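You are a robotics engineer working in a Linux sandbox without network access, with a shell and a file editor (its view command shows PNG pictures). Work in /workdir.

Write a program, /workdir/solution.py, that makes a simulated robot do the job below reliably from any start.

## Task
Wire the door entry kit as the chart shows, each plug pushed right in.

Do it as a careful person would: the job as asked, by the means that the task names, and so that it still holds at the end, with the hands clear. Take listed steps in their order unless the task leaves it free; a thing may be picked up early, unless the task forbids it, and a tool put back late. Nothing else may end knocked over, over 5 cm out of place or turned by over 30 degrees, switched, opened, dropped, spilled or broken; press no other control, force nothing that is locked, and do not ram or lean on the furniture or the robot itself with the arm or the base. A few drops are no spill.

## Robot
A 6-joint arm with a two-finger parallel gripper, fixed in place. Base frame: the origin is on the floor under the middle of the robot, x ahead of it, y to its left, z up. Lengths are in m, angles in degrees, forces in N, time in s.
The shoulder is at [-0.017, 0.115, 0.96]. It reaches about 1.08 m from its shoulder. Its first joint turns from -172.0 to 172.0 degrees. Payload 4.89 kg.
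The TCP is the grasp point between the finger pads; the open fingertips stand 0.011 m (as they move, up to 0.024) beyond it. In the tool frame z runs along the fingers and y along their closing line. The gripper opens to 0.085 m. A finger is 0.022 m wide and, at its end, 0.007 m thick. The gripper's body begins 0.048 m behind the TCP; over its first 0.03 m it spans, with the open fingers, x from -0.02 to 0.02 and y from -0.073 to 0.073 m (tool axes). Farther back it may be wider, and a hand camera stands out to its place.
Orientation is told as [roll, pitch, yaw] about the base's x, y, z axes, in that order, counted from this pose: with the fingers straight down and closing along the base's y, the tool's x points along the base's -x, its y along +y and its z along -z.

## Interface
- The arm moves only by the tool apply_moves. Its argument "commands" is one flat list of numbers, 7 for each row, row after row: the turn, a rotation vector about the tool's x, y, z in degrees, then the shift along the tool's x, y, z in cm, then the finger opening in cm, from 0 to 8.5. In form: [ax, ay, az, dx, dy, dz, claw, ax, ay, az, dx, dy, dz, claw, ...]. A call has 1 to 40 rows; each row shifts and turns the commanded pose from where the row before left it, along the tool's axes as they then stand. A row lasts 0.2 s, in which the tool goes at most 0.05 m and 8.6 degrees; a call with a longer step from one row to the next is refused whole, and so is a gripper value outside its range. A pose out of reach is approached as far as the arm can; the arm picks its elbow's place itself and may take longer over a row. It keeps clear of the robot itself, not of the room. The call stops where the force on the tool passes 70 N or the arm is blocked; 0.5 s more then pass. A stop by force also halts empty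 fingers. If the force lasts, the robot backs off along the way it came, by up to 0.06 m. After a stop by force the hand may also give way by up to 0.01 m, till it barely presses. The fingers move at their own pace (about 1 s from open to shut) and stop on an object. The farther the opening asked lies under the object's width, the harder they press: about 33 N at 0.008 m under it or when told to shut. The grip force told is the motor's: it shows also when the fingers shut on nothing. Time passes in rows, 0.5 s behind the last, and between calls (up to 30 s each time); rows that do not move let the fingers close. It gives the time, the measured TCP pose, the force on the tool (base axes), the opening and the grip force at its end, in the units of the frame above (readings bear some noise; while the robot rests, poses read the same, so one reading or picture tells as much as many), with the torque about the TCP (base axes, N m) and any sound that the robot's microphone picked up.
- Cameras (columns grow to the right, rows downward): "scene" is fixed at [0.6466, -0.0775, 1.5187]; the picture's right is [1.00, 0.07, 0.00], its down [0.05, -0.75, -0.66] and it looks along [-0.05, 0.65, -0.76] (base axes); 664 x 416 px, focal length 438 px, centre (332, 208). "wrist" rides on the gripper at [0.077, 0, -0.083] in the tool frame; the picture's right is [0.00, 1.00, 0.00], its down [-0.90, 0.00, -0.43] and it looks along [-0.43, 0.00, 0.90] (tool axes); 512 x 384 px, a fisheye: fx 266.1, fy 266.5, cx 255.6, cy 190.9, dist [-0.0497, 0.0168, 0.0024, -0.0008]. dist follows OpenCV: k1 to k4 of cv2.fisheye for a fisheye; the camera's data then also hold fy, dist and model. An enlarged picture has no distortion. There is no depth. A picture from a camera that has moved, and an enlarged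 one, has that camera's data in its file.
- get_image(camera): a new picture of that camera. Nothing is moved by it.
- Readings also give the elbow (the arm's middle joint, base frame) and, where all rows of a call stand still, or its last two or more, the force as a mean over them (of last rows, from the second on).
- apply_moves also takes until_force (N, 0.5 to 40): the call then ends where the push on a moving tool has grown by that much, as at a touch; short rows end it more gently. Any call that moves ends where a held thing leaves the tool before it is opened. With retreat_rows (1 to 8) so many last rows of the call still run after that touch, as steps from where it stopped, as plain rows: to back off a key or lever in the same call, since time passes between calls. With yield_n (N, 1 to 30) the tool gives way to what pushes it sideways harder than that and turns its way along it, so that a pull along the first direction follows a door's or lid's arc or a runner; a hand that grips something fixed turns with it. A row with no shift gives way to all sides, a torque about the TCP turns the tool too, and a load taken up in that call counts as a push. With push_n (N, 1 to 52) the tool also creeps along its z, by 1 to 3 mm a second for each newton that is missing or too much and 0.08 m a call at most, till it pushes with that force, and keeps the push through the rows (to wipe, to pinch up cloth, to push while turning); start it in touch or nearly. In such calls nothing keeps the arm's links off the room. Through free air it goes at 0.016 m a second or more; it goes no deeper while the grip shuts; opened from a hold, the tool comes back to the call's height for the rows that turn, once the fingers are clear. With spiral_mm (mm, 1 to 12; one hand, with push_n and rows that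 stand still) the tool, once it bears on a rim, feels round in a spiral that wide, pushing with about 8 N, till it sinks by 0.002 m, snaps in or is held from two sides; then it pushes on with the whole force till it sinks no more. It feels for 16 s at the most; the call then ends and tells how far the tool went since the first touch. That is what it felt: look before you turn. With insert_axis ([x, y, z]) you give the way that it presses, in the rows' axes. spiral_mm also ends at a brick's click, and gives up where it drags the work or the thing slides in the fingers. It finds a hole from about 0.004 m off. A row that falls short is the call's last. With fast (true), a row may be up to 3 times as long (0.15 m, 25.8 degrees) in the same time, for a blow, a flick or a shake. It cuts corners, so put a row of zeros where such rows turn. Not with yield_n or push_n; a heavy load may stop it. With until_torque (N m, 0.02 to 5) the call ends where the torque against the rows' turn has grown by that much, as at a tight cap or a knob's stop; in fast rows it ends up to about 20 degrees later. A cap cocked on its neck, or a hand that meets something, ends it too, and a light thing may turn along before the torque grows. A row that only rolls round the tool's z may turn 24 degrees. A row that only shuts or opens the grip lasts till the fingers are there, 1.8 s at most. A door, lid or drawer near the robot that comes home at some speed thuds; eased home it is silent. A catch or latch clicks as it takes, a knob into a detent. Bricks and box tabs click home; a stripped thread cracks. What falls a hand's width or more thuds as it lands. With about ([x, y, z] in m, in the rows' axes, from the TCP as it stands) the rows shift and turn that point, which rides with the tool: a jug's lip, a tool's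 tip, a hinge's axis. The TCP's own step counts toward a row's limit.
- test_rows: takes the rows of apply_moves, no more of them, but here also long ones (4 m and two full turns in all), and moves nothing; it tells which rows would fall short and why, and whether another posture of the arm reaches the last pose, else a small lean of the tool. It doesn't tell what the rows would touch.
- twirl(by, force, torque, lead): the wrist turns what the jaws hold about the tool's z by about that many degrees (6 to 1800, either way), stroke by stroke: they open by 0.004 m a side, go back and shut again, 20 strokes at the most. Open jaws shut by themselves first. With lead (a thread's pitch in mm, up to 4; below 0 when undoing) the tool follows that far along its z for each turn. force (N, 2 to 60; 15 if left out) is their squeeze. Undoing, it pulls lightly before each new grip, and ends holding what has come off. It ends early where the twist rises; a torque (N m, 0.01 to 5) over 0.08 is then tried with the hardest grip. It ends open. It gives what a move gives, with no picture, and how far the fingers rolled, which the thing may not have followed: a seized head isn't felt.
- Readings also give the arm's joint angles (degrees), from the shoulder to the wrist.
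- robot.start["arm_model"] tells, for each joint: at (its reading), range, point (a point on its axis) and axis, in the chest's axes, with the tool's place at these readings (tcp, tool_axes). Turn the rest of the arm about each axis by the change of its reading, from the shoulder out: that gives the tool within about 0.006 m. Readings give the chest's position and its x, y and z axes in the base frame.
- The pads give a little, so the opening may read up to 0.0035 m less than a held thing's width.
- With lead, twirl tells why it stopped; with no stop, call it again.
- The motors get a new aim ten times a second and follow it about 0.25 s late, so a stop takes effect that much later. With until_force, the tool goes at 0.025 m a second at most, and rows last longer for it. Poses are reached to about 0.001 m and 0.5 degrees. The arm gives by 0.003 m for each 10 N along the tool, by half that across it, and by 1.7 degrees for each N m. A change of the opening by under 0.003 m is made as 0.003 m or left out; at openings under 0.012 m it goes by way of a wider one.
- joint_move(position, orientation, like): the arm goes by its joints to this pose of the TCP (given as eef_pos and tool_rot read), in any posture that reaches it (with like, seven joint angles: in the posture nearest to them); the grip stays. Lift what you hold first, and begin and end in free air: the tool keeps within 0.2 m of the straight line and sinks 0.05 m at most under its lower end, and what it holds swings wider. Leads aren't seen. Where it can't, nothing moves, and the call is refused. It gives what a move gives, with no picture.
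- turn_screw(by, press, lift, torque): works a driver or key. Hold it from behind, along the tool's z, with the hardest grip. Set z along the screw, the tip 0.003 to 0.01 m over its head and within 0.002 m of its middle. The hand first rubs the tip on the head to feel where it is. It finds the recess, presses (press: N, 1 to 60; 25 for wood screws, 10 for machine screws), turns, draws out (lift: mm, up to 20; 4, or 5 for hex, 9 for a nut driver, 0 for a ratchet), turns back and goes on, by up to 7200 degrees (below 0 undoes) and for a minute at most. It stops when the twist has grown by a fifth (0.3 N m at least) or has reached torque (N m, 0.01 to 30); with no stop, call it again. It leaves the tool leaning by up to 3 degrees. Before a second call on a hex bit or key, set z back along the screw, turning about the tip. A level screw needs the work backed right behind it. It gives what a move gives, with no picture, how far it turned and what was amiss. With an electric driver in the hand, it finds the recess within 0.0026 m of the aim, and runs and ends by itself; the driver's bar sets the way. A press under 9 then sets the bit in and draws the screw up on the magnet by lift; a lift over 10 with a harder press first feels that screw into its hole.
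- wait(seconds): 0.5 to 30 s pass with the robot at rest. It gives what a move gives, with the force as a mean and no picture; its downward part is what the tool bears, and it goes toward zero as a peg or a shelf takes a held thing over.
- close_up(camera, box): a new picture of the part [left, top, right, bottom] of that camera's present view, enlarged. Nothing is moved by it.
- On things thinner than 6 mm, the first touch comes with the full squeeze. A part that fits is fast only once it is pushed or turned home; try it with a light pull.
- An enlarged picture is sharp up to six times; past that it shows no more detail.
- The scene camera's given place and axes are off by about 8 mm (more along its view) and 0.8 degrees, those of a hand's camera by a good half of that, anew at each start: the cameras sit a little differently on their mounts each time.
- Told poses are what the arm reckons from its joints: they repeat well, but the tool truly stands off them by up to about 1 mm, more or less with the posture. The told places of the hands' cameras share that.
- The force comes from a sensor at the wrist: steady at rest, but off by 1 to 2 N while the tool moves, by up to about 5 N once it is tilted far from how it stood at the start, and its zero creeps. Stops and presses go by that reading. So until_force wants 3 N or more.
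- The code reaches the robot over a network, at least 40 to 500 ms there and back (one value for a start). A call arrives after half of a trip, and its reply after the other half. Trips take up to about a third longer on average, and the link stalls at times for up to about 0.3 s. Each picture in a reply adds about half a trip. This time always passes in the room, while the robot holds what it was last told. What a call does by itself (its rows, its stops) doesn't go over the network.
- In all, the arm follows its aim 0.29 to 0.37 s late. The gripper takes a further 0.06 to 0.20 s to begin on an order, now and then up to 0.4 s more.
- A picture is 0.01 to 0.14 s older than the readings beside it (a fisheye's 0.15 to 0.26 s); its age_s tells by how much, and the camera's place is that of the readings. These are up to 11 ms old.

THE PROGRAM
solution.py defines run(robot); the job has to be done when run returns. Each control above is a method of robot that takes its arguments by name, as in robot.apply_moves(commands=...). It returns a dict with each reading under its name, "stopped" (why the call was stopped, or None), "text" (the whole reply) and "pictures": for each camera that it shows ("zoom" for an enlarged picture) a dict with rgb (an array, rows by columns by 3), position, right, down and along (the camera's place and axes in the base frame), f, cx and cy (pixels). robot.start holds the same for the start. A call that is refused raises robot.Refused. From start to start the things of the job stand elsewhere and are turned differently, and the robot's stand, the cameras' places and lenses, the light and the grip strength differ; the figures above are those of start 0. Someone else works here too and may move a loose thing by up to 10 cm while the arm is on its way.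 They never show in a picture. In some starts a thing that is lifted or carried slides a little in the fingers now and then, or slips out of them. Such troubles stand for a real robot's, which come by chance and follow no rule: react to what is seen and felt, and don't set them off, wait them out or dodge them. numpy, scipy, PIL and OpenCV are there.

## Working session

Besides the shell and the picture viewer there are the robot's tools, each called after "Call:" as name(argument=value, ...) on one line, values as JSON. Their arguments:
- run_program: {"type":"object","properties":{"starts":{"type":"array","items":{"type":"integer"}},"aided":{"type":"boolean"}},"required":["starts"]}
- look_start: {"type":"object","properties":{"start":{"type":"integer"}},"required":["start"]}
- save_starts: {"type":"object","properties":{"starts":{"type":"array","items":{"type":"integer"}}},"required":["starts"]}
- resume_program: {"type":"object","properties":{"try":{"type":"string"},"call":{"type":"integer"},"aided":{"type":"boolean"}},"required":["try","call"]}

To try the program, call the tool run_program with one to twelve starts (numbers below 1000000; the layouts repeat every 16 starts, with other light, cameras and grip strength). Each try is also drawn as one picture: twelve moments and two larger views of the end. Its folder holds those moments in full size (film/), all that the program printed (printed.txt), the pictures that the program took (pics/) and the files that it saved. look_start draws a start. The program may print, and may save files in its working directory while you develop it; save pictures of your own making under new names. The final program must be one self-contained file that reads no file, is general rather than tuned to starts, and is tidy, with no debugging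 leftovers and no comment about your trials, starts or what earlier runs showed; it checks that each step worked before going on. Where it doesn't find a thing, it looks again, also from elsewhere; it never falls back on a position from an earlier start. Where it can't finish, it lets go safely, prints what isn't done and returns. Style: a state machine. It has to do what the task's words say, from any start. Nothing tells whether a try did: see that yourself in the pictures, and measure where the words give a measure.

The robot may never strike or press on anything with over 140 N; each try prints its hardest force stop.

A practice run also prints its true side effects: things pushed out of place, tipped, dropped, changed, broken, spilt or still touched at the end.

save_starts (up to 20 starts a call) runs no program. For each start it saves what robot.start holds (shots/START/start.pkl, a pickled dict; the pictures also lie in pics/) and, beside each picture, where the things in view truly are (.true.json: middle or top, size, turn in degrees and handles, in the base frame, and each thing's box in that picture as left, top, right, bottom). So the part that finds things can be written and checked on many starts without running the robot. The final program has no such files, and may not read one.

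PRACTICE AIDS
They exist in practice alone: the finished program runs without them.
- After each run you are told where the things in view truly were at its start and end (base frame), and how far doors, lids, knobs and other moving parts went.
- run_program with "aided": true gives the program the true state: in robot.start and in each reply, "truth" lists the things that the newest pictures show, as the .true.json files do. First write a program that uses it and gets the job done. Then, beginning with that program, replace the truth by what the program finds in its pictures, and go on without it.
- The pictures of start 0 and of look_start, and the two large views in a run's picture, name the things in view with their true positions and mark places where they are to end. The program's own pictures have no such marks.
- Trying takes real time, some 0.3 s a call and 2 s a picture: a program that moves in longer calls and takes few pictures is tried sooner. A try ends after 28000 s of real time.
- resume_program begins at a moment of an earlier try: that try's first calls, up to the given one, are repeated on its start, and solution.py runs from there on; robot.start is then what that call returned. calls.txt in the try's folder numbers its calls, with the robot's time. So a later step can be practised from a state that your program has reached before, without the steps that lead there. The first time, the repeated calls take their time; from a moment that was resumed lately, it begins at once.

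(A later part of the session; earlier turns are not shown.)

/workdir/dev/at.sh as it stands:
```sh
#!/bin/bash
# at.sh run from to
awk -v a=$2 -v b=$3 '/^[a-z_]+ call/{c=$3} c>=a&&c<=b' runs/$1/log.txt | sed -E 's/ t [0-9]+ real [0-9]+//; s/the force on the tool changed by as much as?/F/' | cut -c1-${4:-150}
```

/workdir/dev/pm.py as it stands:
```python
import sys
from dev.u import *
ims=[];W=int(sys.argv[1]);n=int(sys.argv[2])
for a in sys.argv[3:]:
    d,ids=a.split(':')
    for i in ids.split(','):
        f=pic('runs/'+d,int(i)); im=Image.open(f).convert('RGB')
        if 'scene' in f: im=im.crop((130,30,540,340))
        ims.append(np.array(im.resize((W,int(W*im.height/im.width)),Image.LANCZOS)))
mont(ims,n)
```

Call:
run_program(starts=[36,37,38,39,40,41,42,43,44,45,48,50])

```text
start 36: the program ran to its end; ended at 1013 s after 546 calls; force stops 0; side effects: none; picture: runs/019_start36/film.png
truly, at the start (base frame, m): red lead middle [0.418, 0.551, 0.743]; red plug middle [0.476, 0.651, 0.747], turned -53.0 degrees; red plug middle [0.53, 0.58, 0.747], turned -53.0 degrees; blue lead middle [0.567, 0.435, 0.744]; blue plug middle [0.612, 0.542, 0.747], turned -46.0 degrees; blue plug middle [0.675, 0.477, 0.747], turned -46.0 degrees; green lead middle [0.362, 0.712, 0.743]; green plug middle [0.428, 0.808, 0.747], turned -58.0 degrees; green plug middle [0.477, 0.732, 0.747], turned -58.0 degrees; yellow lead middle [0.811, 0.236, 0.743]; yellow plug middle [0.887, 0.323, 0.747], turned -64.0 degrees; yellow plug middle [0.927, 0.242, 0.747], turned -64.0 degrees; orange lead middle [0.629, 0.344, 0.743]; orange plug middle [0.701, 0.435, 0.747], turned -61.0 degrees; orange plug middle [0.744, 0.356, 0.747], turned -61.0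 degrees; white lead middle [0.543, 0.471, 0.743]
truly, at the end (base frame, m): red lead middle [0.506, 0.639, 0.756]; red plug middle [0.498, 0.78, 0.774], turned -45.0 degrees; red plug middle [0.645, 0.632, 0.773], turned -46.0 degrees; blue lead middle [0.556, 0.587, 0.759]; blue plug middle [0.55, 0.727, 0.774], turned -44.0 degrees; blue plug middle [0.697, 0.581, 0.774], turned -46.0 degrees; green lead middle [0.589, 0.547, 0.76]; green plug middle [0.598, 0.678, 0.774], turned -45.0 degrees; green plug middle [0.722, 0.556, 0.774], turned -45.0 degrees; yellow lead middle [0.688, 0.47, 0.76]; yellow plug middle [0.821, 0.455, 0.774], turned -44.0 degrees; yellow plug middle [0.671, 0.607, 0.774], turned -46.0 degrees; orange lead middle [0.794, 0.44, 0.753]; orange plug middle [0.871, 0.407, 0.774], turned -44.0 degrees; orange plug middle [0.748, 0.53, 0.773], turned -45.0 degrees; white lead middle [0.788, 0.361, 0.76]
All six leads are wired.

start 37: the program ran to its end; ended at 1113 s after 538 calls; force stops 0; side effects: none; picture: runs/019_start37/film.png
truly, at the start (base frame, m): red lead middle [0.371, 0.59, 0.744]; red plug middle [0.429, 0.692, 0.747], turned -50.0 degrees; red plug middle [0.481, 0.622, 0.747], turned -53.0 degrees; blue lead middle [0.531, 0.399, 0.743]; blue plug middle [0.589, 0.5, 0.747], turned -53.0 degrees; blue plug middle [0.643, 0.428, 0.747], turned -53.0 degrees; green lead middle [0.374, 0.612, 0.743]; green plug middle [0.393, 0.72, 0.747], turned -39.0 degrees; green plug middle [0.479, 0.677, 0.747], turned -36.0 degrees; yellow lead middle [0.636, 0.233, 0.743]; yellow plug middle [0.667, 0.345, 0.747], turned -38.0 degrees; yellow plug middle [0.737, 0.289, 0.747], turned -38.0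 degrees; orange lead middle [0.658, 0.342, 0.743]; orange plug middle [0.734, 0.43, 0.747], turned -64.0 degrees; orange plug middle [0.774, 0.349, 0.747], turned -64.0 degrees; white lead middle [0.487, 0.437, 0.744]
truly, at the end (base frame, m): red lead middle [0.435, 0.638, 0.755]; red plug middle [0.427, 0.78, 0.774], turned -44.0 degrees; red plug middle [0.574, 0.632, 0.774], turned -46.0 degrees; blue lead middle [0.484, 0.589, 0.758]; blue plug middle [0.479, 0.728, 0.774], turned -44.0 degrees; blue plug middle [0.626, 0.581, 0.774], turned -46.0 degrees; green lead middle [0.57, 0.579, 0.774]; green plug middle [0.651, 0.555, 0.774], turned -45.0 degrees; green plug middle [0.528, 0.678, 0.774], turned -45.0 degrees; yellow lead middle [0.61, 0.464, 0.755]; yellow plug middle [0.601, 0.606, 0.774], turned -44.0 degrees; yellow plug middle [0.749, 0.456, 0.774], turned -46.0 degrees; orange lead middle [0.726, 0.438, 0.754]; orange plug middle [0.8, 0.406, 0.774], turned -44.0 degrees; orange plug middle [0.677, 0.529, 0.774], turned -45.0 degrees; white lead middle [0.721, 0.363, 0.757]
All six leads are wired.

start 38: the program ran to its end; ended at 1062 s after 494 calls; force stops 0; side effects: none; picture: runs/019_start38/film.png
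truly, at the start (base frame, m): red lead middle [0.267, 0.639, 0.743]; red plug middle [0.335, 0.734, 0.747], turned -59.0 degrees; red plug middle [0.381, 0.657, 0.747], turned -59.0 degrees; blue lead middle [0.461, 0.51, 0.744]; blue plug middle [0.464, 0.625, 0.747], turned -26.0 degrees; blue plug middle [0.547, 0.589, 0.747], turned -25.0 degrees; green lead middle [0.244, 0.725, 0.744]; green plug middle [0.212, 0.837, 0.747], turned -7.0 degrees; green plug middle [0.302, 0.826, 0.747], turned -7.0 degrees; yellow lead middle [0.68, 0.316, 0.743]; yellow plug middle [0.748, 0.41, 0.747], turned -58.0 degrees; yellow plug middle [0.795, 0.334, 0.747], turned -58.0 degrees; orange lead middle [0.563, 0.41, 0.743]; orange plug middle [0.641, 0.496, 0.747], turned -65.0 degrees; orange plug middle [0.679, 0.414, 0.747], turned -65.0 degrees; white lead middle [0.414, 0.577, 0.743]
truly, at the end (base frame, m): red lead middle [0.364, 0.71, 0.757]; red plug middle [0.355, 0.85, 0.775], turned -44.0 degrees; red plug middle [0.504, 0.703, 0.774], turned -46.0 degrees; blue lead middle [0.414, 0.659, 0.756]; blue plug middle [0.408, 0.799, 0.774], turned -44.0 degrees; blue plug middle [0.555, 0.652, 0.774], turned -45.0 degrees; green lead middle [0.447, 0.62, 0.756]; green plug middle [0.458, 0.749, 0.774], turned -45.0 degrees; green plug middle [0.581, 0.626, 0.774], turned -45.0 degrees; yellow lead middle [0.553, 0.536, 0.755]; yellow plug middle [0.679, 0.527, 0.773], turned -44.0 degrees; yellow plug middle [0.529, 0.677, 0.774], turned -46.0 degrees; orange lead middle [0.651, 0.508, 0.753]; orange plug middle [0.729, 0.478, 0.774], turned -45.0 degrees; orange plug middle [0.606, 0.601, 0.774], turned -45.0 degrees; white lead middle [0.638, 0.436, 0.756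]
All six leads are wired.

start 39: the program ran to its end; ended at 1038 s after 494 calls; force stops 0; side effects: none; picture: runs/019_start39/film.png
truly, at the start (base frame, m): red lead middle [0.367, 0.511, 0.741]; red plug middle [0.4, 0.621, 0.747], turned -41.0 degrees; red plug middle [0.471, 0.565, 0.747], turned -40.0 degrees; blue lead middle [0.555, 0.466, 0.743]; blue plug middle [0.598, 0.574, 0.747], turned -45.0 degrees; blue plug middle [0.662, 0.511, 0.747], turned -45.0 degrees; green lead middle [0.313, 0.611, 0.742]; green plug middle [0.306, 0.727, 0.747], turned -19.0 degrees; green plug middle [0.391, 0.697, 0.747], turned -19.0 degrees; yellow lead middle [0.744, 0.206, 0.743]; yellow plug middle [0.718, 0.32, 0.747], turned -10.0 degrees; yellow plug middle [0.807, 0.303, 0.747], turned -10.0 degrees; orange lead middle [0.633, 0.326, 0.743]; orange plug middle [0.644, 0.441, 0.747], turned -28.0 degrees; orange plug middle [0.723, 0.398, 0.747], turned -28.0 degrees; white lead middle [0.441, 0.549, 0.743]
truly, at the end (base frame, m): red lead middle [0.466, 0.754, 0.754]; red plug middle [0.575, 0.703, 0.774], turned -45.0 degrees; red plug middle [0.427, 0.851, 0.774], turned -46.0 degrees; blue lead middle [0.485, 0.66, 0.754]; blue plug middle [0.479, 0.798, 0.774], turned -44.0 degrees; blue plug middle [0.626, 0.652, 0.773], turned -45.0 degrees; green lead middle [0.558, 0.664, 0.759]; green plug middle [0.652, 0.626, 0.774], turned -45.0 degrees; green plug middle [0.528, 0.748, 0.774], turned -45.0 degrees; yellow lead middle [0.608, 0.551, 0.76]; yellow plug middle [0.751, 0.527, 0.774], turned -45.0 degrees; yellow plug middle [0.6, 0.677, 0.774], turned -45.0 degrees; orange lead middle [0.668, 0.469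, 0.755]; orange plug middle [0.677, 0.601, 0.774], turned -44.0 degrees; orange plug middle [0.8, 0.478, 0.774], turned -46.0 degrees; white lead middle [0.711, 0.433, 0.756]
All six leads are wired.

start 40: the program ran to its end; ended at 953 s after 507 calls; force stops 0; side effects: none; picture: runs/019_start40/film.png
truly, at the start (base frame, m): red lead middle [0.445, 0.562, 0.744]; red plug middle [0.477, 0.674, 0.747], turned -39.0 degrees; red plug middle [0.547, 0.617, 0.747], turned -39.0 degrees; blue lead middle [0.562, 0.399, 0.744]; blue plug middle [0.571, 0.515, 0.747], turned -29.0 degrees; blue plug middle [0.649, 0.475, 0.747], turned -26.0 degrees; green lead middle [0.36, 0.518, 0.743]; green plug middle [0.364, 0.634, 0.747], turned -25.0 degrees; green plug middle [0.446, 0.596, 0.747], turned -25.0 degrees; yellow lead middle [0.779, 0.172, 0.743]; yellow plug middle [0.847, 0.268, 0.747], turned -58.0 degrees; yellow plug middle [0.893, 0.191, 0.747], turned -58.0 degrees; orange lead middle [0.693, 0.238, 0.743]; orange plug middle [0.723, 0.349, 0.747], turned -36.0 degrees; orange plug middle [0.796, 0.295, 0.747], turned -38.0 degrees; white lead middle [0.592, 0.42, 0.743]
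truly, at the end (base frame, m): red lead middle [0.469, 0.606, 0.754]; red plug middle [0.462, 0.745, 0.774], turned -44.0 degrees; red plug middle [0.61, 0.597, 0.774], turned -46.0 degrees; blue lead middle [0.54, 0.551, 0.757]; blue plug middle [0.662, 0.545, 0.774], turned -44.0 degrees; blue plug middle [0.513, 0.692, 0.774], turned -45.0 degrees; green lead middle [0.552, 0.516, 0.756]; green plug middle [0.564, 0.643, 0.774], turned -45.0 degrees; green plug middle [0.687, 0.52, 0.775], turned -45.0 degrees; yellow lead middle [0.646, 0.429, 0.757]; yellow plug middle [0.636, 0.571, 0.774], turned -45.0 degrees; yellow plug middle [0.786, 0.421, 0.774], turned -46.0 degrees; orange lead middle [0.701, 0.365, 0.756]; orange plug middle [0.712, 0.494, 0.774], turned -45.0 degrees; orange plug middle [0.835, 0.371, 0.774], turned -45.0 degrees; white lead middle [0.764, 0.328, 0.756]
All six leads are wired.

start 41: the program ran to its end; ended at 979 s after 507 calls; force stops 0; side effects: none; picture: runs/019_start41/film.png
truly, at the start (base frame, m): red lead middle [0.345, 0.419, 0.743]; red plug middle [0.375, 0.532, 0.747], turned -38.0 degrees; red plug middle [0.446, 0.477, 0.747], turned -38.0 degrees; blue lead middle [0.489, 0.428, 0.743]; blue plug middle [0.513, 0.542, 0.747], turned -35.0 degrees; blue plug middle [0.587, 0.491, 0.747], turned -35.0 degrees; green lead middle [0.243, 0.706, 0.743]; green plug middle [0.288, 0.813, 0.747], turned -46.0 degrees; green plug middle [0.351, 0.749, 0.747], turned -46.0 degrees; yellow lead middle [0.779, 0.156, 0.743]; yellow plug middle [0.751, 0.269, 0.747], turned -9.0 degrees; yellow plug middle [0.84, 0.255, 0.747], turned -9.0 degrees; orange lead middle [0.547, 0.298, 0.743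]; orange plug middle [0.575, 0.41, 0.747], turned -37.0 degrees; orange plug middle [0.647, 0.356, 0.747], turned -37.0 degrees; white lead middle [0.405, 0.435, 0.744]
truly, at the end (base frame, m): red lead middle [0.409, 0.603, 0.756]; red plug middle [0.54, 0.597, 0.774], turned -45.0 degrees; red plug middle [0.391, 0.745, 0.774], turned -45.0 degrees; blue lead middle [0.451, 0.552, 0.756]; blue plug middle [0.444, 0.693, 0.774], turned -44.0 degrees; blue plug middle [0.59, 0.546, 0.774], turned -46.0 degrees; green lead middle [0.485, 0.51, 0.756]; green plug middle [0.493, 0.643, 0.774], turned -44.0 degrees; green plug middle [0.616, 0.52, 0.773], turned -46.0 degrees; yellow lead middle [0.58, 0.426, 0.758]; yellow plug middle [0.715, 0.421, 0.773], turned -45.0 degrees; yellow plug middle [0.564, 0.571, 0.773], turned -45.0 degrees; orange lead middle [0.632, 0.364, 0.754]; orange plug middle [0.642, 0.495, 0.774], turned -45.0 degrees; orange plug middle [0.764, 0.371, 0.774], turned -46.0 degrees; white lead middle [0.682, 0.328, 0.759]
All six leads are wired.

start 42: the program ran to its end; ended at 1082 s after 542 calls; force stops 0; side effects: none; picture: runs/019_start42/film.png
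truly, at the start (base frame, m): red lead middle [0.283, 0.681, 0.744]; red plug middle [0.381, 0.754, 0.747], turned -73.0 degrees; red plug middle [0.391, 0.665, 0.747], turned -72.0 degrees; blue lead middle [0.523, 0.541, 0.744]; blue plug middle [0.591, 0.634, 0.747], turned -59.0 degrees; blue plug middle [0.639, 0.557, 0.747], turned -60.0 degrees; green lead middle [0.273, 0.683, 0.745]; green plug middle [0.21, 0.777, 0.747], turned 2.0 degrees; green plug middle [0.337, 0.801, 0.747], turned -10.0 degrees; yellow lead middle [0.61, 0.291, 0.741]; yellow plug middle [0.643, 0.402, 0.747], turned -40.0 degrees; yellow plug middle [0.713, 0.345, 0.747], turned -40.0 degrees; orange lead middle [0.489, 0.451, 0.744]; orange plug middle [0.556, 0.547, 0.747], turned -57.0 degrees; orange plug middle [0.604, 0.469, 0.747], turned -58.0 degrees; white lead middle [0.456, 0.608, 0.744]
truly, at the end (base frame, m): red lead middle [0.401, 0.743, 0.756]; red plug middle [0.391, 0.886, 0.774], turned -44.0 degrees; red plug middle [0.539, 0.737, 0.774], turned -46.0 degrees; blue lead middle [0.448, 0.698, 0.755]; blue plug middle [0.444, 0.834, 0.774], turned -44.0 degrees; blue plug middle [0.591, 0.687, 0.774], turned -46.0 degrees; green lead middle [0.518, 0.652, 0.767]; green plug middle [0.493, 0.785, 0.774], turned 134.0 degrees; yellow lead middle [0.6, 0.607, 0.771]; yellow plug middle [0.715, 0.562, 0.774], turned -45.0 degrees; yellow plug middle [0.565, 0.713, 0.774], turned -45.0 degrees; orange lead middle [0.675, 0.54, 0.754]; orange plug middle [0.765, 0.513, 0.774], turned -45.0 degrees; orange plug middle [0.641, 0.636, 0.775], turned -45.0 degrees; white lead middle [0.674, 0.471, 0.755]; white plug middle [0.667, 0.61, 0.774], turned -44.0 degrees
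All six leads are wired.

start 43: the program ran to its end; ended at 1366 s after 588 calls; force stops 0; side effects: none; picture: runs/019_start43/film.png
truly, at the start (base frame, m): red lead middle [0.398, 0.388, 0.743]; red plug middle [0.435, 0.496, 0.747], turned -41.0 degrees; red plug middle [0.504, 0.439, 0.747], turned -45.0 degrees; blue lead middle [0.582, 0.303, 0.743]; blue plug middle [0.59, 0.419, 0.747], turned -27.0 degrees; blue plug middle [0.67, 0.378, 0.747], turned -27.0 degrees; green lead middle [0.289, 0.599, 0.743]; green plug middle [0.347, 0.699, 0.747], turned -53.0 degrees; green plug middle [0.402, 0.628, 0.747], turned -53.0 degrees; yellow lead middle [0.801, 0.153, 0.743]; yellow plug middle [0.834, 0.264, 0.747], turned -39.0 degrees; yellow plug middle [0.904, 0.207, 0.747], turned -39.0 degrees; orange lead middle [0.688, 0.188, 0.743]; orange plug middle [0.683, 0.304, 0.747], turned -20.0 degrees; orange plug middle [0.767, 0.273, 0.747], turned -20.0 degrees; white lead middle [0.465, 0.428, 0.743]
truly, at the end (base frame, m): red lead middle [0.434, 0.582, 0.758]; red plug middle [0.575, 0.561, 0.774], turned -45.0 degrees; red plug middle [0.426, 0.71, 0.774], turned -46.0 degrees; blue lead middle [0.484, 0.519, 0.754]; blue plug middle [0.479, 0.656, 0.774], turned -44.0 degrees; blue plug middle [0.626, 0.51, 0.774], turned -46.0 degrees; green lead middle [0.515, 0.481, 0.757]; green plug middle [0.528, 0.607, 0.774], turned -50.0 degrees; green plug middle [0.652, 0.485, 0.774], turned -45.0 degrees; yellow lead middle [0.611, 0.392, 0.758]; yellow plug middle [0.601, 0.536, 0.774], turned -45.0 degrees; yellow plug middle [0.751, 0.386, 0.774], turned -45.0 degrees; orange lead middle [0.668, 0.328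, 0.754]; orange plug middle [0.677, 0.459, 0.774], turned -44.0 degrees; orange plug middle [0.799, 0.336, 0.774], turned -46.0 degrees; white lead middle [0.717, 0.294, 0.761]
All six leads are wired.

start 44: the program ran to its end; ended at 1023 s after 541 calls; force stops 0; side effects: none; picture: runs/019_start44/film.png
truly, at the start (base frame, m): red lead middle [0.473, 0.503, 0.743]; red plug middle [0.492, 0.619, 0.747], turned -33.0 degrees; red plug middle [0.568, 0.569, 0.747], turned -34.0 degrees; blue lead middle [0.575, 0.42, 0.743]; blue plug middle [0.643, 0.519, 0.747], turned -55.0 degrees; blue plug middle [0.686, 0.439, 0.747], turned -57.0 degrees; green lead middle [0.374, 0.529, 0.744]; green plug middle [0.435, 0.629, 0.747], turned -53.0 degrees; green plug middle [0.488, 0.554, 0.747], turned -56.0 degrees; yellow lead middle [0.705, 0.189, 0.743]; yellow plug middle [0.769, 0.286, 0.747], turned -55.0 degrees; yellow plug middle [0.818, 0.213, 0.747], turned -57.0 degrees; orange lead middle [0.633, 0.275, 0.743]; orange plug middle [0.688, 0.387, 0.747], turned -43.0 degrees; orange plug middle [0.732, 0.311, 0.747], turned -44.0 degrees; white lead middle [0.567, 0.446, 0.744]
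truly, at the end (base frame, m): red lead middle [0.516, 0.59, 0.768]; red plug middle [0.644, 0.56, 0.773], turned -43.0 degrees; red plug middle [0.497, 0.71, 0.773], turned -46.0 degrees; blue lead middle [0.554, 0.52, 0.756]; blue plug middle [0.549, 0.657, 0.774], turned -45.0 degrees; blue plug middle [0.696, 0.51, 0.774], turned -45.0 degrees; green lead middle [0.636, 0.502, 0.758]; green plug middle [0.723, 0.484, 0.774], turned -44.0 degrees; green plug middle [0.599, 0.608, 0.774], turned -45.0 degrees; yellow lead middle [0.704, 0.399, 0.762]; yellow plug middle [0.821, 0.385, 0.773], turned -45.0 degrees; yellow plug middle [0.671, 0.536, 0.775], turned -45.0 degrees; orange lead middle [0.793, 0.37, 0.754]; orange plug middle [0.871, 0.336, 0.774], turned -44.0 degrees; orange plug middle [0.748, 0.459, 0.774], turned -45.0 degrees; white lead middle [0.785, 0.31, 0.756]
All six leads are wired.

start 45: the program ran to its end; ended at 985 s after 508 calls; force stops 0; side effects: none; picture: runs/019_start45/film.png
truly, at the start (base frame, m): red lead middle [0.43, 0.468, 0.744]; red plug middle [0.477, 0.575, 0.747], turned -47.0 degrees; red plug middle [0.539, 0.508, 0.747], turned -47.0 degrees; blue lead middle [0.593, 0.359, 0.743]; blue plug middle [0.643, 0.467, 0.747], turned -49.0 degrees; blue plug middle [0.707, 0.388, 0.747], turned -50.0 degrees; green lead middle [0.3, 0.683, 0.743]; green plug middle [0.356, 0.784, 0.747], turned -52.0 degrees; green plug middle [0.412, 0.714, 0.747], turned -52.0 degrees; yellow lead middle [0.695, 0.188, 0.743]; yellow plug middle [0.744, 0.294, 0.747], turned -43.0 degrees; yellow plug middle [0.803, 0.228, 0.747], turned -48.0 degrees; orange lead middle [0.679, 0.31, 0.744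]; orange plug middle [0.672, 0.427, 0.747], turned -18.0 degrees; orange plug middle [0.757, 0.396, 0.747], turned -19.0 degrees; white lead middle [0.508, 0.479, 0.743]
truly, at the end (base frame, m): red lead middle [0.488, 0.603, 0.753]; red plug middle [0.611, 0.596, 0.773], turned -43.0 degrees; red plug middle [0.462, 0.745, 0.774], turned -45.0 degrees; blue lead middle [0.529, 0.577, 0.761]; blue plug middle [0.661, 0.546, 0.774], turned -44.0 degrees; blue plug middle [0.514, 0.693, 0.774], turned -45.0 degrees; green lead middle [0.579, 0.557, 0.769]; green plug middle [0.687, 0.52, 0.774], turned -45.0 degrees; green plug middle [0.563, 0.643, 0.774], turned -46.0 degrees; yellow lead middle [0.646, 0.427, 0.759]; yellow plug middle [0.636, 0.571, 0.775], turned -45.0 degrees; yellow plug middle [0.785, 0.421, 0.773], turned -45.0 degrees; orange lead middle [0.703, 0.363, 0.755]; orange plug middle [0.711, 0.494, 0.774], turned -44.0 degrees; orange plug middle [0.835, 0.372, 0.774], turned -46.0 degrees; white lead middle [0.745, 0.327, 0.757]
All six leads are wired.

start 48: the program ran to its end; ended at 959 s after 509 calls; force stops 0; side effects: none; picture: runs/019_start48/film.png
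truly, at the start (base frame, m): red lead middle [0.415, 0.615, 0.744]; red plug middle [0.489, 0.715, 0.747], turned -57.0 degrees; red plug middle [0.523, 0.629, 0.747], turned -52.0 degrees; blue lead middle [0.584, 0.486, 0.746]; blue plug middle [0.608, 0.575, 0.747], turned -21.0 degrees; blue plug middle [0.692, 0.543, 0.747], turned -21.0 degrees; green lead middle [0.37, 0.687, 0.744]; green plug middle [0.391, 0.807, 0.747], turned -29.0 degrees; green plug middle [0.463, 0.748, 0.747], turned -29.0 degrees; yellow lead middle [0.738, 0.216, 0.743]; yellow plug middle [0.726, 0.332, 0.747], turned -17.0 degrees; yellow plug middle [0.812, 0.306, 0.747], turned -17.0 degrees; orange lead middle [0.494, 0.425, 0.742]; orange plug middle [0.592, 0.487, 0.747], turned -81.0 degrees; orange plug middle [0.606, 0.398, 0.747], turned -81.0 degrees; white lead middle [0.481, 0.555, 0.744]
truly, at the end (base frame, m): red lead middle [0.431, 0.725, 0.763]; red plug middle [0.575, 0.703, 0.774], turned -45.0 degrees; red plug middle [0.427, 0.851, 0.774], turned -45.0 degrees; blue lead middle [0.477, 0.673, 0.757]; blue plug middle [0.479, 0.798, 0.774], turned -45.0 degrees; blue plug middle [0.625, 0.651, 0.774], turned -46.0 degrees; green lead middle [0.52, 0.617, 0.756]; green plug middle [0.529, 0.749, 0.774], turned -44.0 degrees; green plug middle [0.651, 0.626, 0.774], turned -46.0 degrees; yellow lead middle [0.607, 0.537, 0.76]; yellow plug middle [0.601, 0.677, 0.774], turned -45.0 degrees; yellow plug middle [0.75, 0.527, 0.775], turned -45.0 degrees; orange lead middle [0.722, 0.508, 0.756]; orange plug middle [0.8, 0.477, 0.774], turned -44.0 degrees; orange plug middle [0.677, 0.6, 0.775], turned -45.0 degrees; white lead middle [0.708, 0.446,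 0.756]
All six leads are wired.

start 50: the program ran to its end; ended at 961 s after 503 calls; force stops 0; side effects: none; picture: runs/019_start50/film.png
truly, at the start (base frame, m): red lead middle [0.406, 0.506, 0.741]; red plug middle [0.408, 0.629, 0.747], turned -22.0 degrees; red plug middle [0.491, 0.579, 0.749], turned -22.0 degrees; blue lead middle [0.52, 0.537, 0.744]; blue plug middle [0.548, 0.657, 0.747], turned -43.0 degrees; blue plug middle [0.611, 0.593, 0.747], turned -45.0 degrees; green lead middle [0.368, 0.699, 0.743]; green plug middle [0.34, 0.812, 0.747], turned -9.0 degrees; green plug middle [0.429, 0.799, 0.747], turned -9.0 degrees; yellow lead middle [0.592, 0.306, 0.741]; yellow plug middle [0.677, 0.386, 0.747], turned -68.0 degrees; yellow plug middle [0.708, 0.302, 0.747], turned -69.0 degrees; orange lead middle [0.613, 0.424, 0.743]; orange plug middle [0.656, 0.532, 0.747], turned -44.0 degrees; orange plug middle [0.72, 0.469, 0.747], turned -44.0 degrees; white lead middle [0.477, 0.573, 0.743]
truly, at the end (base frame, m): red lead middle [0.435, 0.723, 0.756]; red plug middle [0.575, 0.702, 0.774], turned -44.0 degrees; red plug middle [0.426, 0.851, 0.774], turned -46.0 degrees; blue lead middle [0.505, 0.656, 0.754]; blue plug middle [0.626, 0.652, 0.774], turned -44.0 degrees; blue plug middle [0.479, 0.799, 0.774], turned -46.0 degrees; green lead middle [0.52, 0.651, 0.766]; green plug middle [0.651, 0.626, 0.775], turned -45.0 degrees; green plug middle [0.529, 0.749, 0.774], turned -45.0 degrees; yellow lead middle [0.611, 0.534, 0.758]; yellow plug middle [0.6, 0.677, 0.774], turned -45.0 degrees; yellow plug middle [0.75, 0.527, 0.774], turned -46.0 degrees; orange lead middle [0.667, 0.47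, 0.753]; orange plug middle [0.676, 0.6, 0.774], turned -44.0 degrees; orange plug middle [0.8, 0.478, 0.774], turned -46.0 degrees; white lead middle [0.72, 0.434, 0.757]
All six leads are wired.
```

```bash
cd /workdir && python3 dev/sum.py '019_*'
```

```text
== 019_start36 report call 546 pic 170 t 1013 real 1335 | All six leads are wired. | Fmax 35.8 grip ['30.7']
    r:1 slid[-3.2, -3.0, 0.3]@50/20 feel0.6 NOSNAP@57/21 slid[-11.4, -11.9, -0.2]@57/21, r:1, r:POW, b:3, b:REA, o:5, o:STR, y:2, y:EXI, w:6, w:SOU, g:KEY, g:4
== 019_start37 report call 538 pic 171 t 1113 real 1440 | All six leads are wired. | Fmax 18.5 grip ['33.9']
    r:1, r:POW, o:5, o:STR, w:6, w:SOU, y:EXI, y:2, b:REA w9.8, b:3, g:KEY, g:4 <S 2: F b>@465/144 back_off@467/144, g:4
== 019_start38 report call 494 pic 153 t 1062 real 1312 | All six leads are wired. | Fmax 22.2 grip ['25.2']
    o:5 slid[0.7, 3.7, -0.1]@49/20, o:STR, y:2, y:EXI, w:6, w:SOU, r:1, r:POW, b:REA, b:3, g:KEY, g:4
== 019_start39 report call 494 pic 153 t 1037 real 1292 | All six leads are wired. | Fmax 21.4 grip ['26.0']
    r:1, r:POW, o:5, o:STR, w:SOU, w:6, b:REA, b:3, g:4, g:KEY, y:EXI, y:2
== 019_start40 report call 507 pic 159 t 953 real 1264 | All six leads are wired. | Fmax 21.6 grip ['36.4']
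    r:POW, r:1, w:6, w:SOU, b:REA, b:3, g:KEY, g:4, y:EXI, y:2, o:5, o:STR
== 019_start41 report call 507 pic 162 t 979 real 1285 | All six leads are wired. | Fmax 23.2 grip ['25.7']
    o:5, o:STR, w:6 <HEARD thud>@118/41, w:SOU, r:POW slid[-3.1, -1.7, 0.3]@198/65, r:1, b:3 slid[-1.9, -2.6, 0.4]@277/89, b:REA, g:4, g:KEY, y:2 slid[-4.8, -5.5, 0.4]@425/134 feel0.0, y:EXI
== 019_start42 report call 542 pic 170 t 1082 real 1432 | All six leads are wired. | Fmax 21.0 grip ['42.5']
    o:5, o:STR, w:6, w:SOU, r:1, r:POW, b:REA, b:3, g:KEY <S 23: F>@346/106 put_down@352/108 <S 15: F>@353/108 back_off@354/108, g:KEY, g:4, y:EXI, y:2
== 019_start43 report call 588 pic 178 t 1366 real 1572 | All six leads are wired. | Fmax 24.5 grip ['41.4']
    r:1, r:POW, o:5, o:STR, w:6, w:SOU, b:REA, b:3, g:4 MISS@367/111 feel0.4 MISS@377/112 put_down@378/112 back_off@380/112, g:KEY width0.0196 slid[-4.7, -3.1, -0.9]@418/125 feel1.1 MISS@425/126 slid[2.7, 2.3, 0.4]@426/126 feel-3.3, g:4, y:EXI winf, y:2
== 019_start44 report call 541 pic 171 t 1023 real 1347 | All six leads are wired. | Fmax 21.2 grip ['30.0']
    o:5, o:STR, w:SOU, w:6 put_down@160/54 back_off@162/54, w:6, g:KEY, g:4, r:1, r:POW, b:REA, b:3, y:2, y:EXI
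== 019_start45 report call 508 pic 159 t 985 real 1320 | All six leads are wired. | Fmax 24.3 grip ['31.8']
    r:POW, r:1, o:5, o:STR, w:SOU, w:6, b:3, b:REA, g:4, g:KEY, y:EXI, y:2
== 019_start48 report call 509 pic 156 t 959 real 1311 | All six leads are wired. | Fmax 20.8 grip ['30.9']
    o:5, o:STR, w:SOU, w:6, b:REA, b:3, g:KEY, g:4, r:1 w9.2, r:POW, y:2, y:EXI
== 019_start50 report call 503 pic 156 t 961 real 1281 | All six leads are wired. | Fmax 20.1 grip ['43.7']
    r:1, r:POW, o:5, o:STR, w:6, w:SOU, b:REA, b:3, g:4, g:KEY, y:EXI, y:2
```

```bash
cd /workdir && for d in runs/019_*; do echo $d $(grep "  gap" $d/log.txt | sed -E 's/.*\[(\S+) (\S+) .*\] (\S+).*/\2/' | tr '\n' ' '); done; ls runs/019_start43/film | tail -5; F='^   [a-z]* \[\|^order\|^survey\|^choose'; dev/at.sh 019_start36 40 100 | grep -v "$F" | head -60
```

```text
runs/019_start36 -21.4 -14.4 -14.6 -15.7 -15.2 -15.2 -15.5 -15.3 -15.7 -15.3 -16.9 -15.3 -15.6
runs/019_start37 -15.5 -14.7 -14.9 -15.8 -15.4 -15.7 -15.8 -15.9 -15.5 -16.2 -15.4 -16.7
runs/019_start38 -15.9 -14.5 -14.6 -14.8 -16.1 -15.4 -15.4 -14.9 -15.4 -16.3 -15.5 -16.2
runs/019_start39 -15.9 -14.9 -14.9 -15.8 -14.9 -15.3 -15.7 -15.4 -14.7 -16.1 -14.5 -15.0
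runs/019_start40 -14.4 -15.5 -14.5 -14.9 -14.7 -15.5 -15.1 -16.2 -16.3 -15.5 -15.7 -15.5
runs/019_start41 -14.7 -14.3 -15.5 -15.0 -16.3 -15.7 -16.0 -14.8 -15.5 -16.1 -15.8 -15.8
runs/019_start42 -15.8 -14.8 -16.1 -16.3 -15.2 -15.2 -15.4 -14.8 -16.3 -14.7 -14.4 -15.5
runs/019_start43 -16.6 -15.9 -15.5 -15.8 -15.7 -15.5 -16.0 -15.8 -14.9 -15.6 -15.6 -15.2
runs/019_start44 -15.1 -15.6 -14.8 -17.4 -15.1 -15.8 -14.8 -16.2 -15.5 -15.6 -14.7 -15.2
runs/019_start45 -16.6 -14.6 -16.0 -16.7 -16.3 -15.4 -15.5 -14.7 -15.6 -14.8 -14.1 -14.6
runs/019_start48 -14.8 -15.0 -15.0 -14.8 -15.2 -16.9 -15.3 -15.8 -16.2 -14.7 -14.8 -16.1
runs/019_start50 -16.1 -15.3 -15.3 -15.9 -16.5 -15.4 -15.5 -15.9 -15.5 -14.4 -14.5 -14.4
07_694s.png
08_836s.png
09_994s.png
10_1167s.png
11_1366s.png
lift call 42 pic 19
hoist call 43 pic 19
lay_out call 47 pic 20
carry call 49 pic 20
align call 50 pic 20
  hold [-89.0 -35.4 33.2 | 90.0 -0.1 -0.1] [-3.2 -3.   0.3] 
  socket [-0.4  0.   0.9]
feel call 52 pic 21
  FEEL 0.6 [-0.0 0.4 18.8 | 180.0 -0.1 180.0]
enter call 55 pic 21
  press -0.003 [-0.4 -7.3 -2.7] [ -0.  -11.9  -3.6] None
push call 57 pic 21
  press 0.001 [-0.5 -7.1 -2.4] [  1.  -24.7  -0.1] None
  press 0.004 [-0.4 -6.9 -2.2] [  0.6 -32.6   0.8] None
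  press 0.007 [-0.3 -4.1 -2.1] [ -0.1 -33.3   0.6] None
  press 0.01 [-0.1 -0.9 -2.1] [ -0.6 -33.1   1.1] None
  press 0.013 [-0.4  2.2 -1.8] [  0.3 -33.4   1. ] None
  press 0.016 [-0.3  5.2 -1.7] [  0.1 -35.8   2.9] None
  press 0.006 [-0.3  4.8 -1.9] [ 0.5 -2.3 -3.7] None
  NOSNAP
  hold [-90.8 -10.9 33.3 | 90.0 0.5 0.0] [-11.4 -11.9  -0.2] 
release call 65 pic 22
  gap port 1 [-90.5 -21.4 33.8 | 89.6 -0.0 -0.2] 1.0 
CHOOSE red port 1 None
inspect call 79 pic 28
  inspect [-90.3 -21.1 32.2 | 89.5 -6.8 -1.6 s1.00] 
  way 0.0 [-2.   0.  -2.  23.  26.5] lean 6.8
grasp call 85 pic 31
  between [-90.3 -21.5 32.1 | 89.7 -6.7 -0.7] 1.0
  grip 0.0141 30.3 0
push call 91 pic 32
  press 0.001 [-0.2 -3.8  0.5] [ -0.5 -18.5   4.7] None
  press 0.004 [-0.1 -1.7  0.5] [ -1.3 -20.5   4.9] None
  press 0.007 [0.  0.2 0.9] [ -0.7 -25.9   6. ] snap
  press 0.001 [ 0.1 -0.1  0.7] [-1.2 -4.6  2.2] None
release call 95 pic 32
  SEATED red port 1
```

View /workdir/runs/019_start43/film.png

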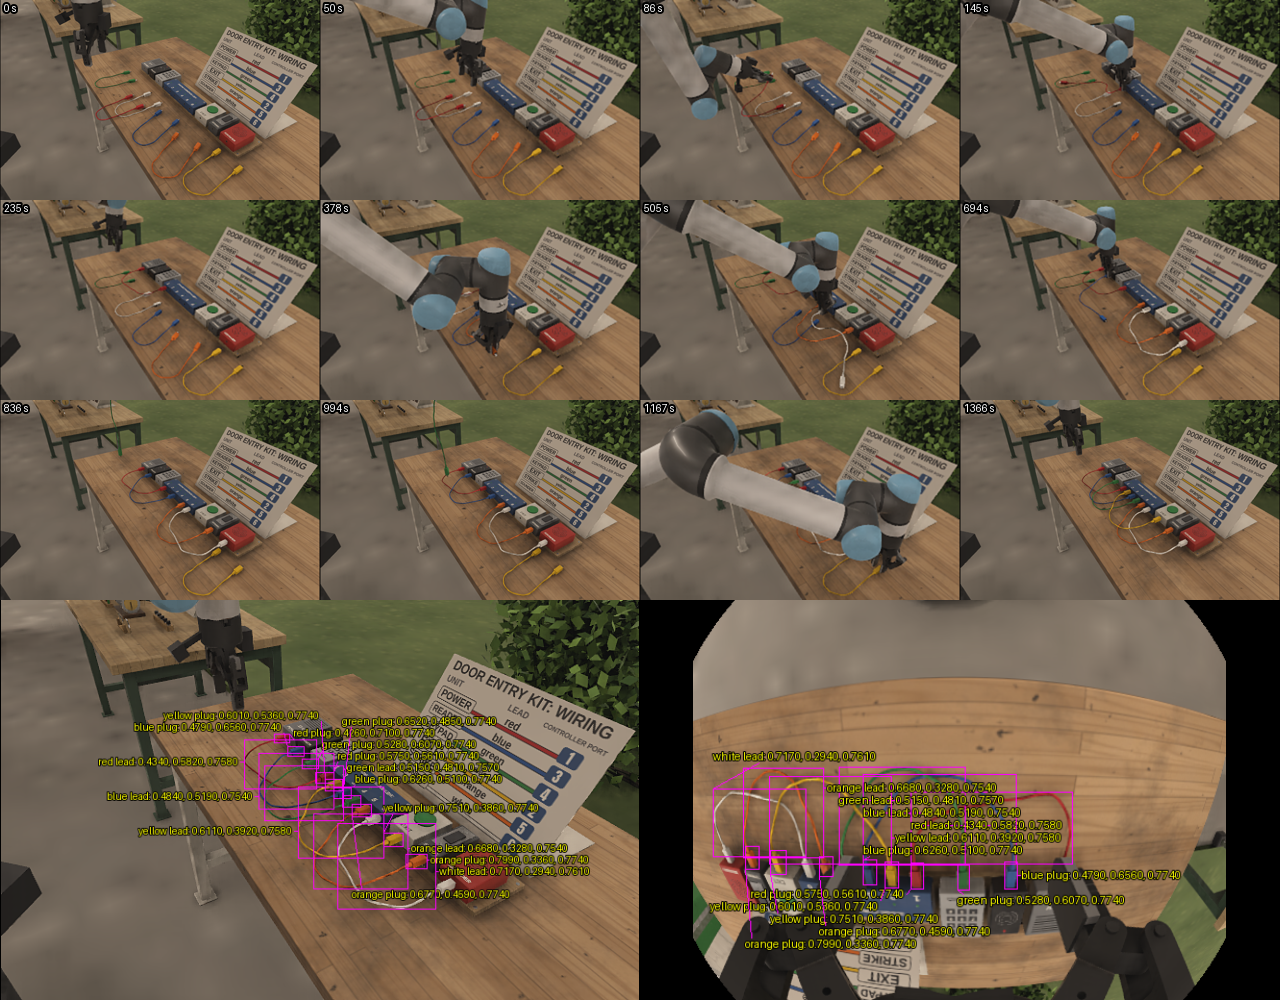

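```bash
cd /workdir && F='^   [a-z]* \[\|^order\|^survey\|^choose\|^lift\|^lay_out\|^push\|^enter'; dev/at.sh 019_start43 345 440 | grep -v "$F" | head -62; echo; dev/at.sh 019_start44 143 163 | grep -v "$F"; echo; dev/at.sh 019_start42 338 355 | grep -v "$F"; echo;  dev/at.sh 019_start37 452 468 | grep -v "$F"; python3 dev/pm.py 380 5 019_start43:111,112,124,126,127 019_start44:53,54 019_start42:108 019_start37:143,144
```

```text
grasp call 345 pic 108
  between [-349.0 -80.1 8.6 | 82.4 -3.0 -0.9] 1.0
  grip 0.014 41.6 -1
hoist call 352 pic 109
carry call 358 pic 110
align call 359 pic 110
  hold [17.9 -35.6 33.6 | 90.1 -0.1 0.2] [ 0.6 -0.4  0.7] 
  socket [-0.4  0.   0.4]
  press -0.003 [ 0.2 -9.3  2. ] [  0.3 -19.9   4.8] None
withdraw call 367 pic 111
  MISS
align call 368 pic 111
  hold [17.9 -35.2 34.3 | 90.1 0.1 -0.0] [ 0.1 -0.9 -0.1] 
  socket [-0.2  0.   0.7]
feel call 370 pic 112
  FEEL 0.4 [-1.6 0.7 20.1 | 180.0 -0.4 180.0]
  press -0.003 [-0.3 -9.6  0.7] [  0.8 -23.4   3.7] None
withdraw call 377 pic 112
  MISS
put_down call 378 pic 112
  PUTDOWN [ 0.018 -0.126  0.   ]
lower call 379 pic 112
back_off call 380 pic 112
CHOOSE green KEYPAD [ 0.064 -0.208  0.   ]
inspect call 392 pic 117
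  inspect [-218.7 -199.7 7.6 | -123.3 0.2 -4.2 s1.00] 
  way 3.8 [-26.    0.   -2.   23.    1.9] lean 0.0
  inspect [22.3 -123.8 8.4 | 15.8 2.6 -5.8 s0.94] 
  way 0.0 [-2.   0.  -2.  23.   2.7] lean 0.0
grasp call 404 pic 123
  between [24.0 -123.3 8.3 | 15.4 1.8 -36.2] 1.0
  grip 0.0196 41.7 -36
hoist call 411 pic 124
carry call 417 pic 125
align call 418 pic 125
  hold [-155.7 -35.5 33.1 | 89.8 0.2 0.1] [-4.7 -3.1 -0.9] 
  socket [-0.2  0.   1.4]
feel call 420 pic 126
  FEEL 1.1 [-0.8 -0.7 18.9 | 180.0 -1.7 143.1]
  press -0.003 [-0.4 -9.8  0. ] [ -0.2 -24.5   4.8] None
withdraw call 425 pic 126
  MISS
align call 426 pic 126
  hold [-156.4 -35.3 33.7 | 89.9 0.1 -0.2] [2.7 2.3 0.4] 
  socket [0.2 0.  1.7]
feel call 428 pic 127
  FEEL -3.3 [-0.1 -0.4 15.2 | 180.0 -1.7 143.1]
  press -0.003 [-0.9 -6.  -3.2] [-1.9 -8.1 -2.7] None
  press 0.001 [-0.8 -1.9 -3. ] [-1.2 -8.4 -4.1] snap
  press -0.0011 [-1.  -1.9 -3. ] [-0.5 -3.1 -6.7] None
release call 436 pic 127
  SEATED green KEYPAD

CHOOSE white port 6 None
inspect call 147 pic 50
  inspect [45.3 -183.1 7.1 | -126.8 -0.6 -2.0 s0.99] 
  way 2.6 [-14.    0.   -2.   23.    1.4] lean 0.0
grasp call 153 pic 53
  between [46.0 -182.5 7.1 | -126.5 -0.6 -2.6] 1.0
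  grip 0.0139 30.1 -3
put_down call 160 pic 54
  PUTDOWN [ 0.092 -0.152  0.   ]
lower call 161 pic 54
back_off call 162 pic 54

grasp call 339 pic 105
  between [-270.4 -172.6 6.7 | -134.3 0.7 -1.8] 1.0
  grip 0.0139 42.8 -2
hoist call 346 pic 106
STOP row 23: the force on the tool changed by as much  of 23 [2.3 0.2 0.2] [ 1.2 -1.9  2.3]
put_down call 352 pic 108
  PUTDOWN [-0.236 -0.194  0.   ]
lower call 353 pic 108
STOP row 15: the force on the tool changed by as much  of 16 [-1.9  1.9 11.3] [-0.2 -0.9  0.8]
back_off call 354 pic 108

CHOOSE green port 4 None
inspect call 454 pic 140
  inspect [65.0 -223.7 7.1 | -81.9 -0.3 1.7 s0.99] 
  way 0.0 [-2.   0.  -2.  23.   1.4] lean 0.3
grasp call 460 pic 143
  between [65.7 -224.7 7.1 | -82.0 -0.4 0.3] 1.0
  grip 0.0139 33.7 0
STOP row 2: F of 10 [  0.6  -9.1 -69.7] [ 0.1 -0.1 -0.8]
lower call 466 pic 144
back_off call 467 pic 144
```

View /tmp/m.png

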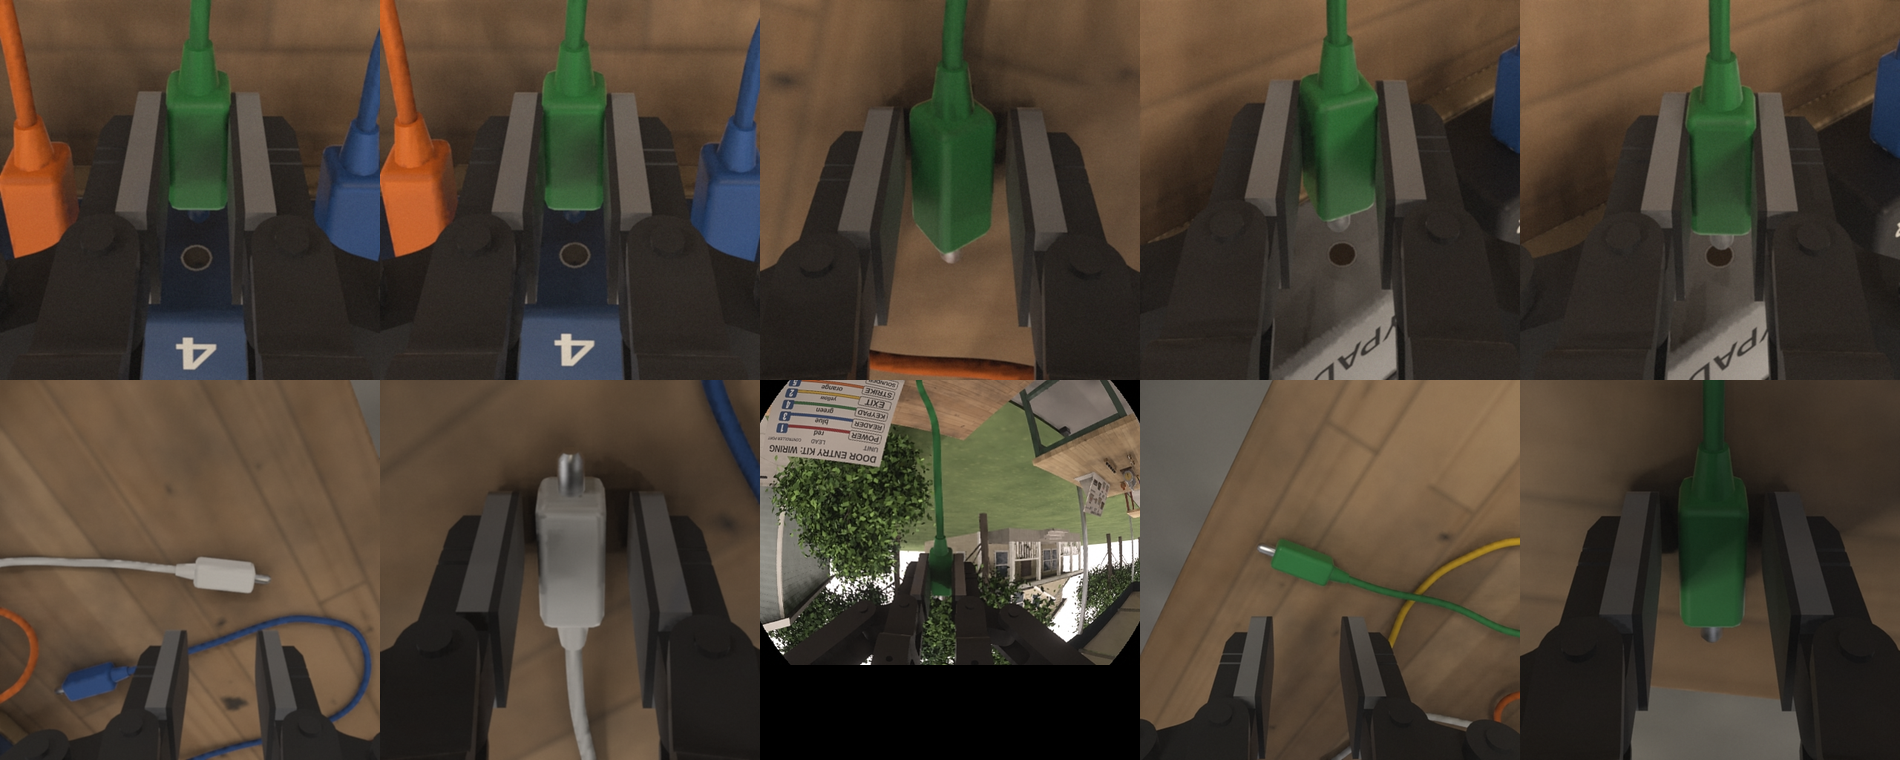

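```bash
cd /workdir && F='^   [a-z]* \[\|^survey\|^choose\|^push\|^enter'; dev/at.sh 019_start41 100 124 | grep -v "$F"; grep "gap" runs/019_start43/log.txt | head -12 | cut -c1-70; grep verify runs/019_start43/log.txt; python3 dev/pm.py 450 4 019_start41:34,41,45 019_start43:169,176 019_start42:13,99,100
```

```text
order (('white', 'blue', 'red', 'green', 'yellow'), np.float64(3.0)) {'blue': {'white'}, 'white': {'red'}}
CHOOSE white port 6 [ 0.31  -0.208  0.   ]
inspect call 102 pic 36
  inspect [-18.9 -120.6 7.7 | 86.1 -0.8 0.9 s1.00] 
  way 0.0 [-2.  0. -2. 23.  2.] lean 0.8
grasp call 108 pic 39
  between [-18.6 -121.3 7.7 | 86.2 -0.8 -0.2] 1.0
  grip 0.0141 25.8 0
lift call 113 pic 40
hoist call 114 pic 40
lay_out call 118 pic 41
HEARD thud
carry call 121 pic 41
align call 122 pic 41
  hold [89.4 -36.3 33.9 | 90.1 -0.3 -0.3] [-1.3  0.5 -0.3] 
  socket [-0.5  0.   0.5]
  press -0.003 [ 0.8 -5.8  0.7] [ 2.3 -9.6  2.2] None
  gap SOUNDER [299.8 -16.6 33.8 | 91.2 -0.0 0.9] 1.0 
  gap STRIKE [227.5 -15.9 33.8 | 89.1 -0.0 -0.6] 1.0 
  gap EXIT [157.4 -15.5 33.8 | 89.6 -0.0 -0.5] 1.0 
  gap port 6 [89.6 -15.8 33.8 | 89.5 -0.0 -0.2] 1.0 
  gap port 5 [54.0 -15.7 33.8 | 90.9 0.0 -0.7] 0.98 
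  gap port 4 [17.4 -15.5 33.8 | 89.9 -0.0 -0.5] 1.0 
  gap port 3 [-18.4 -16.0 33.8 | 89.0 -0.0 -0.2] 1.0 
  gap port 2 [-54.4 -15.8 33.8 | 90.0 0.0 -0.2] 1.0 
  gap port 1 [-89.7 -14.9 33.8 | 90.4 -0.0 -0.6] 0.97 
  gap KEYPAD [-156.5 -15.6 33.8 | 90.4 0.0 -3.0] 1.0 
  gap READER [-225.9 -15.6 33.8 | 91.1 -0.0 -0.2] 0.97 
  gap POWER [-300.7 -15.2 33.8 | 88.8 -0.0 -0.3] 0.97 
verify call 563 pic 166 t 1330 real 1548
```

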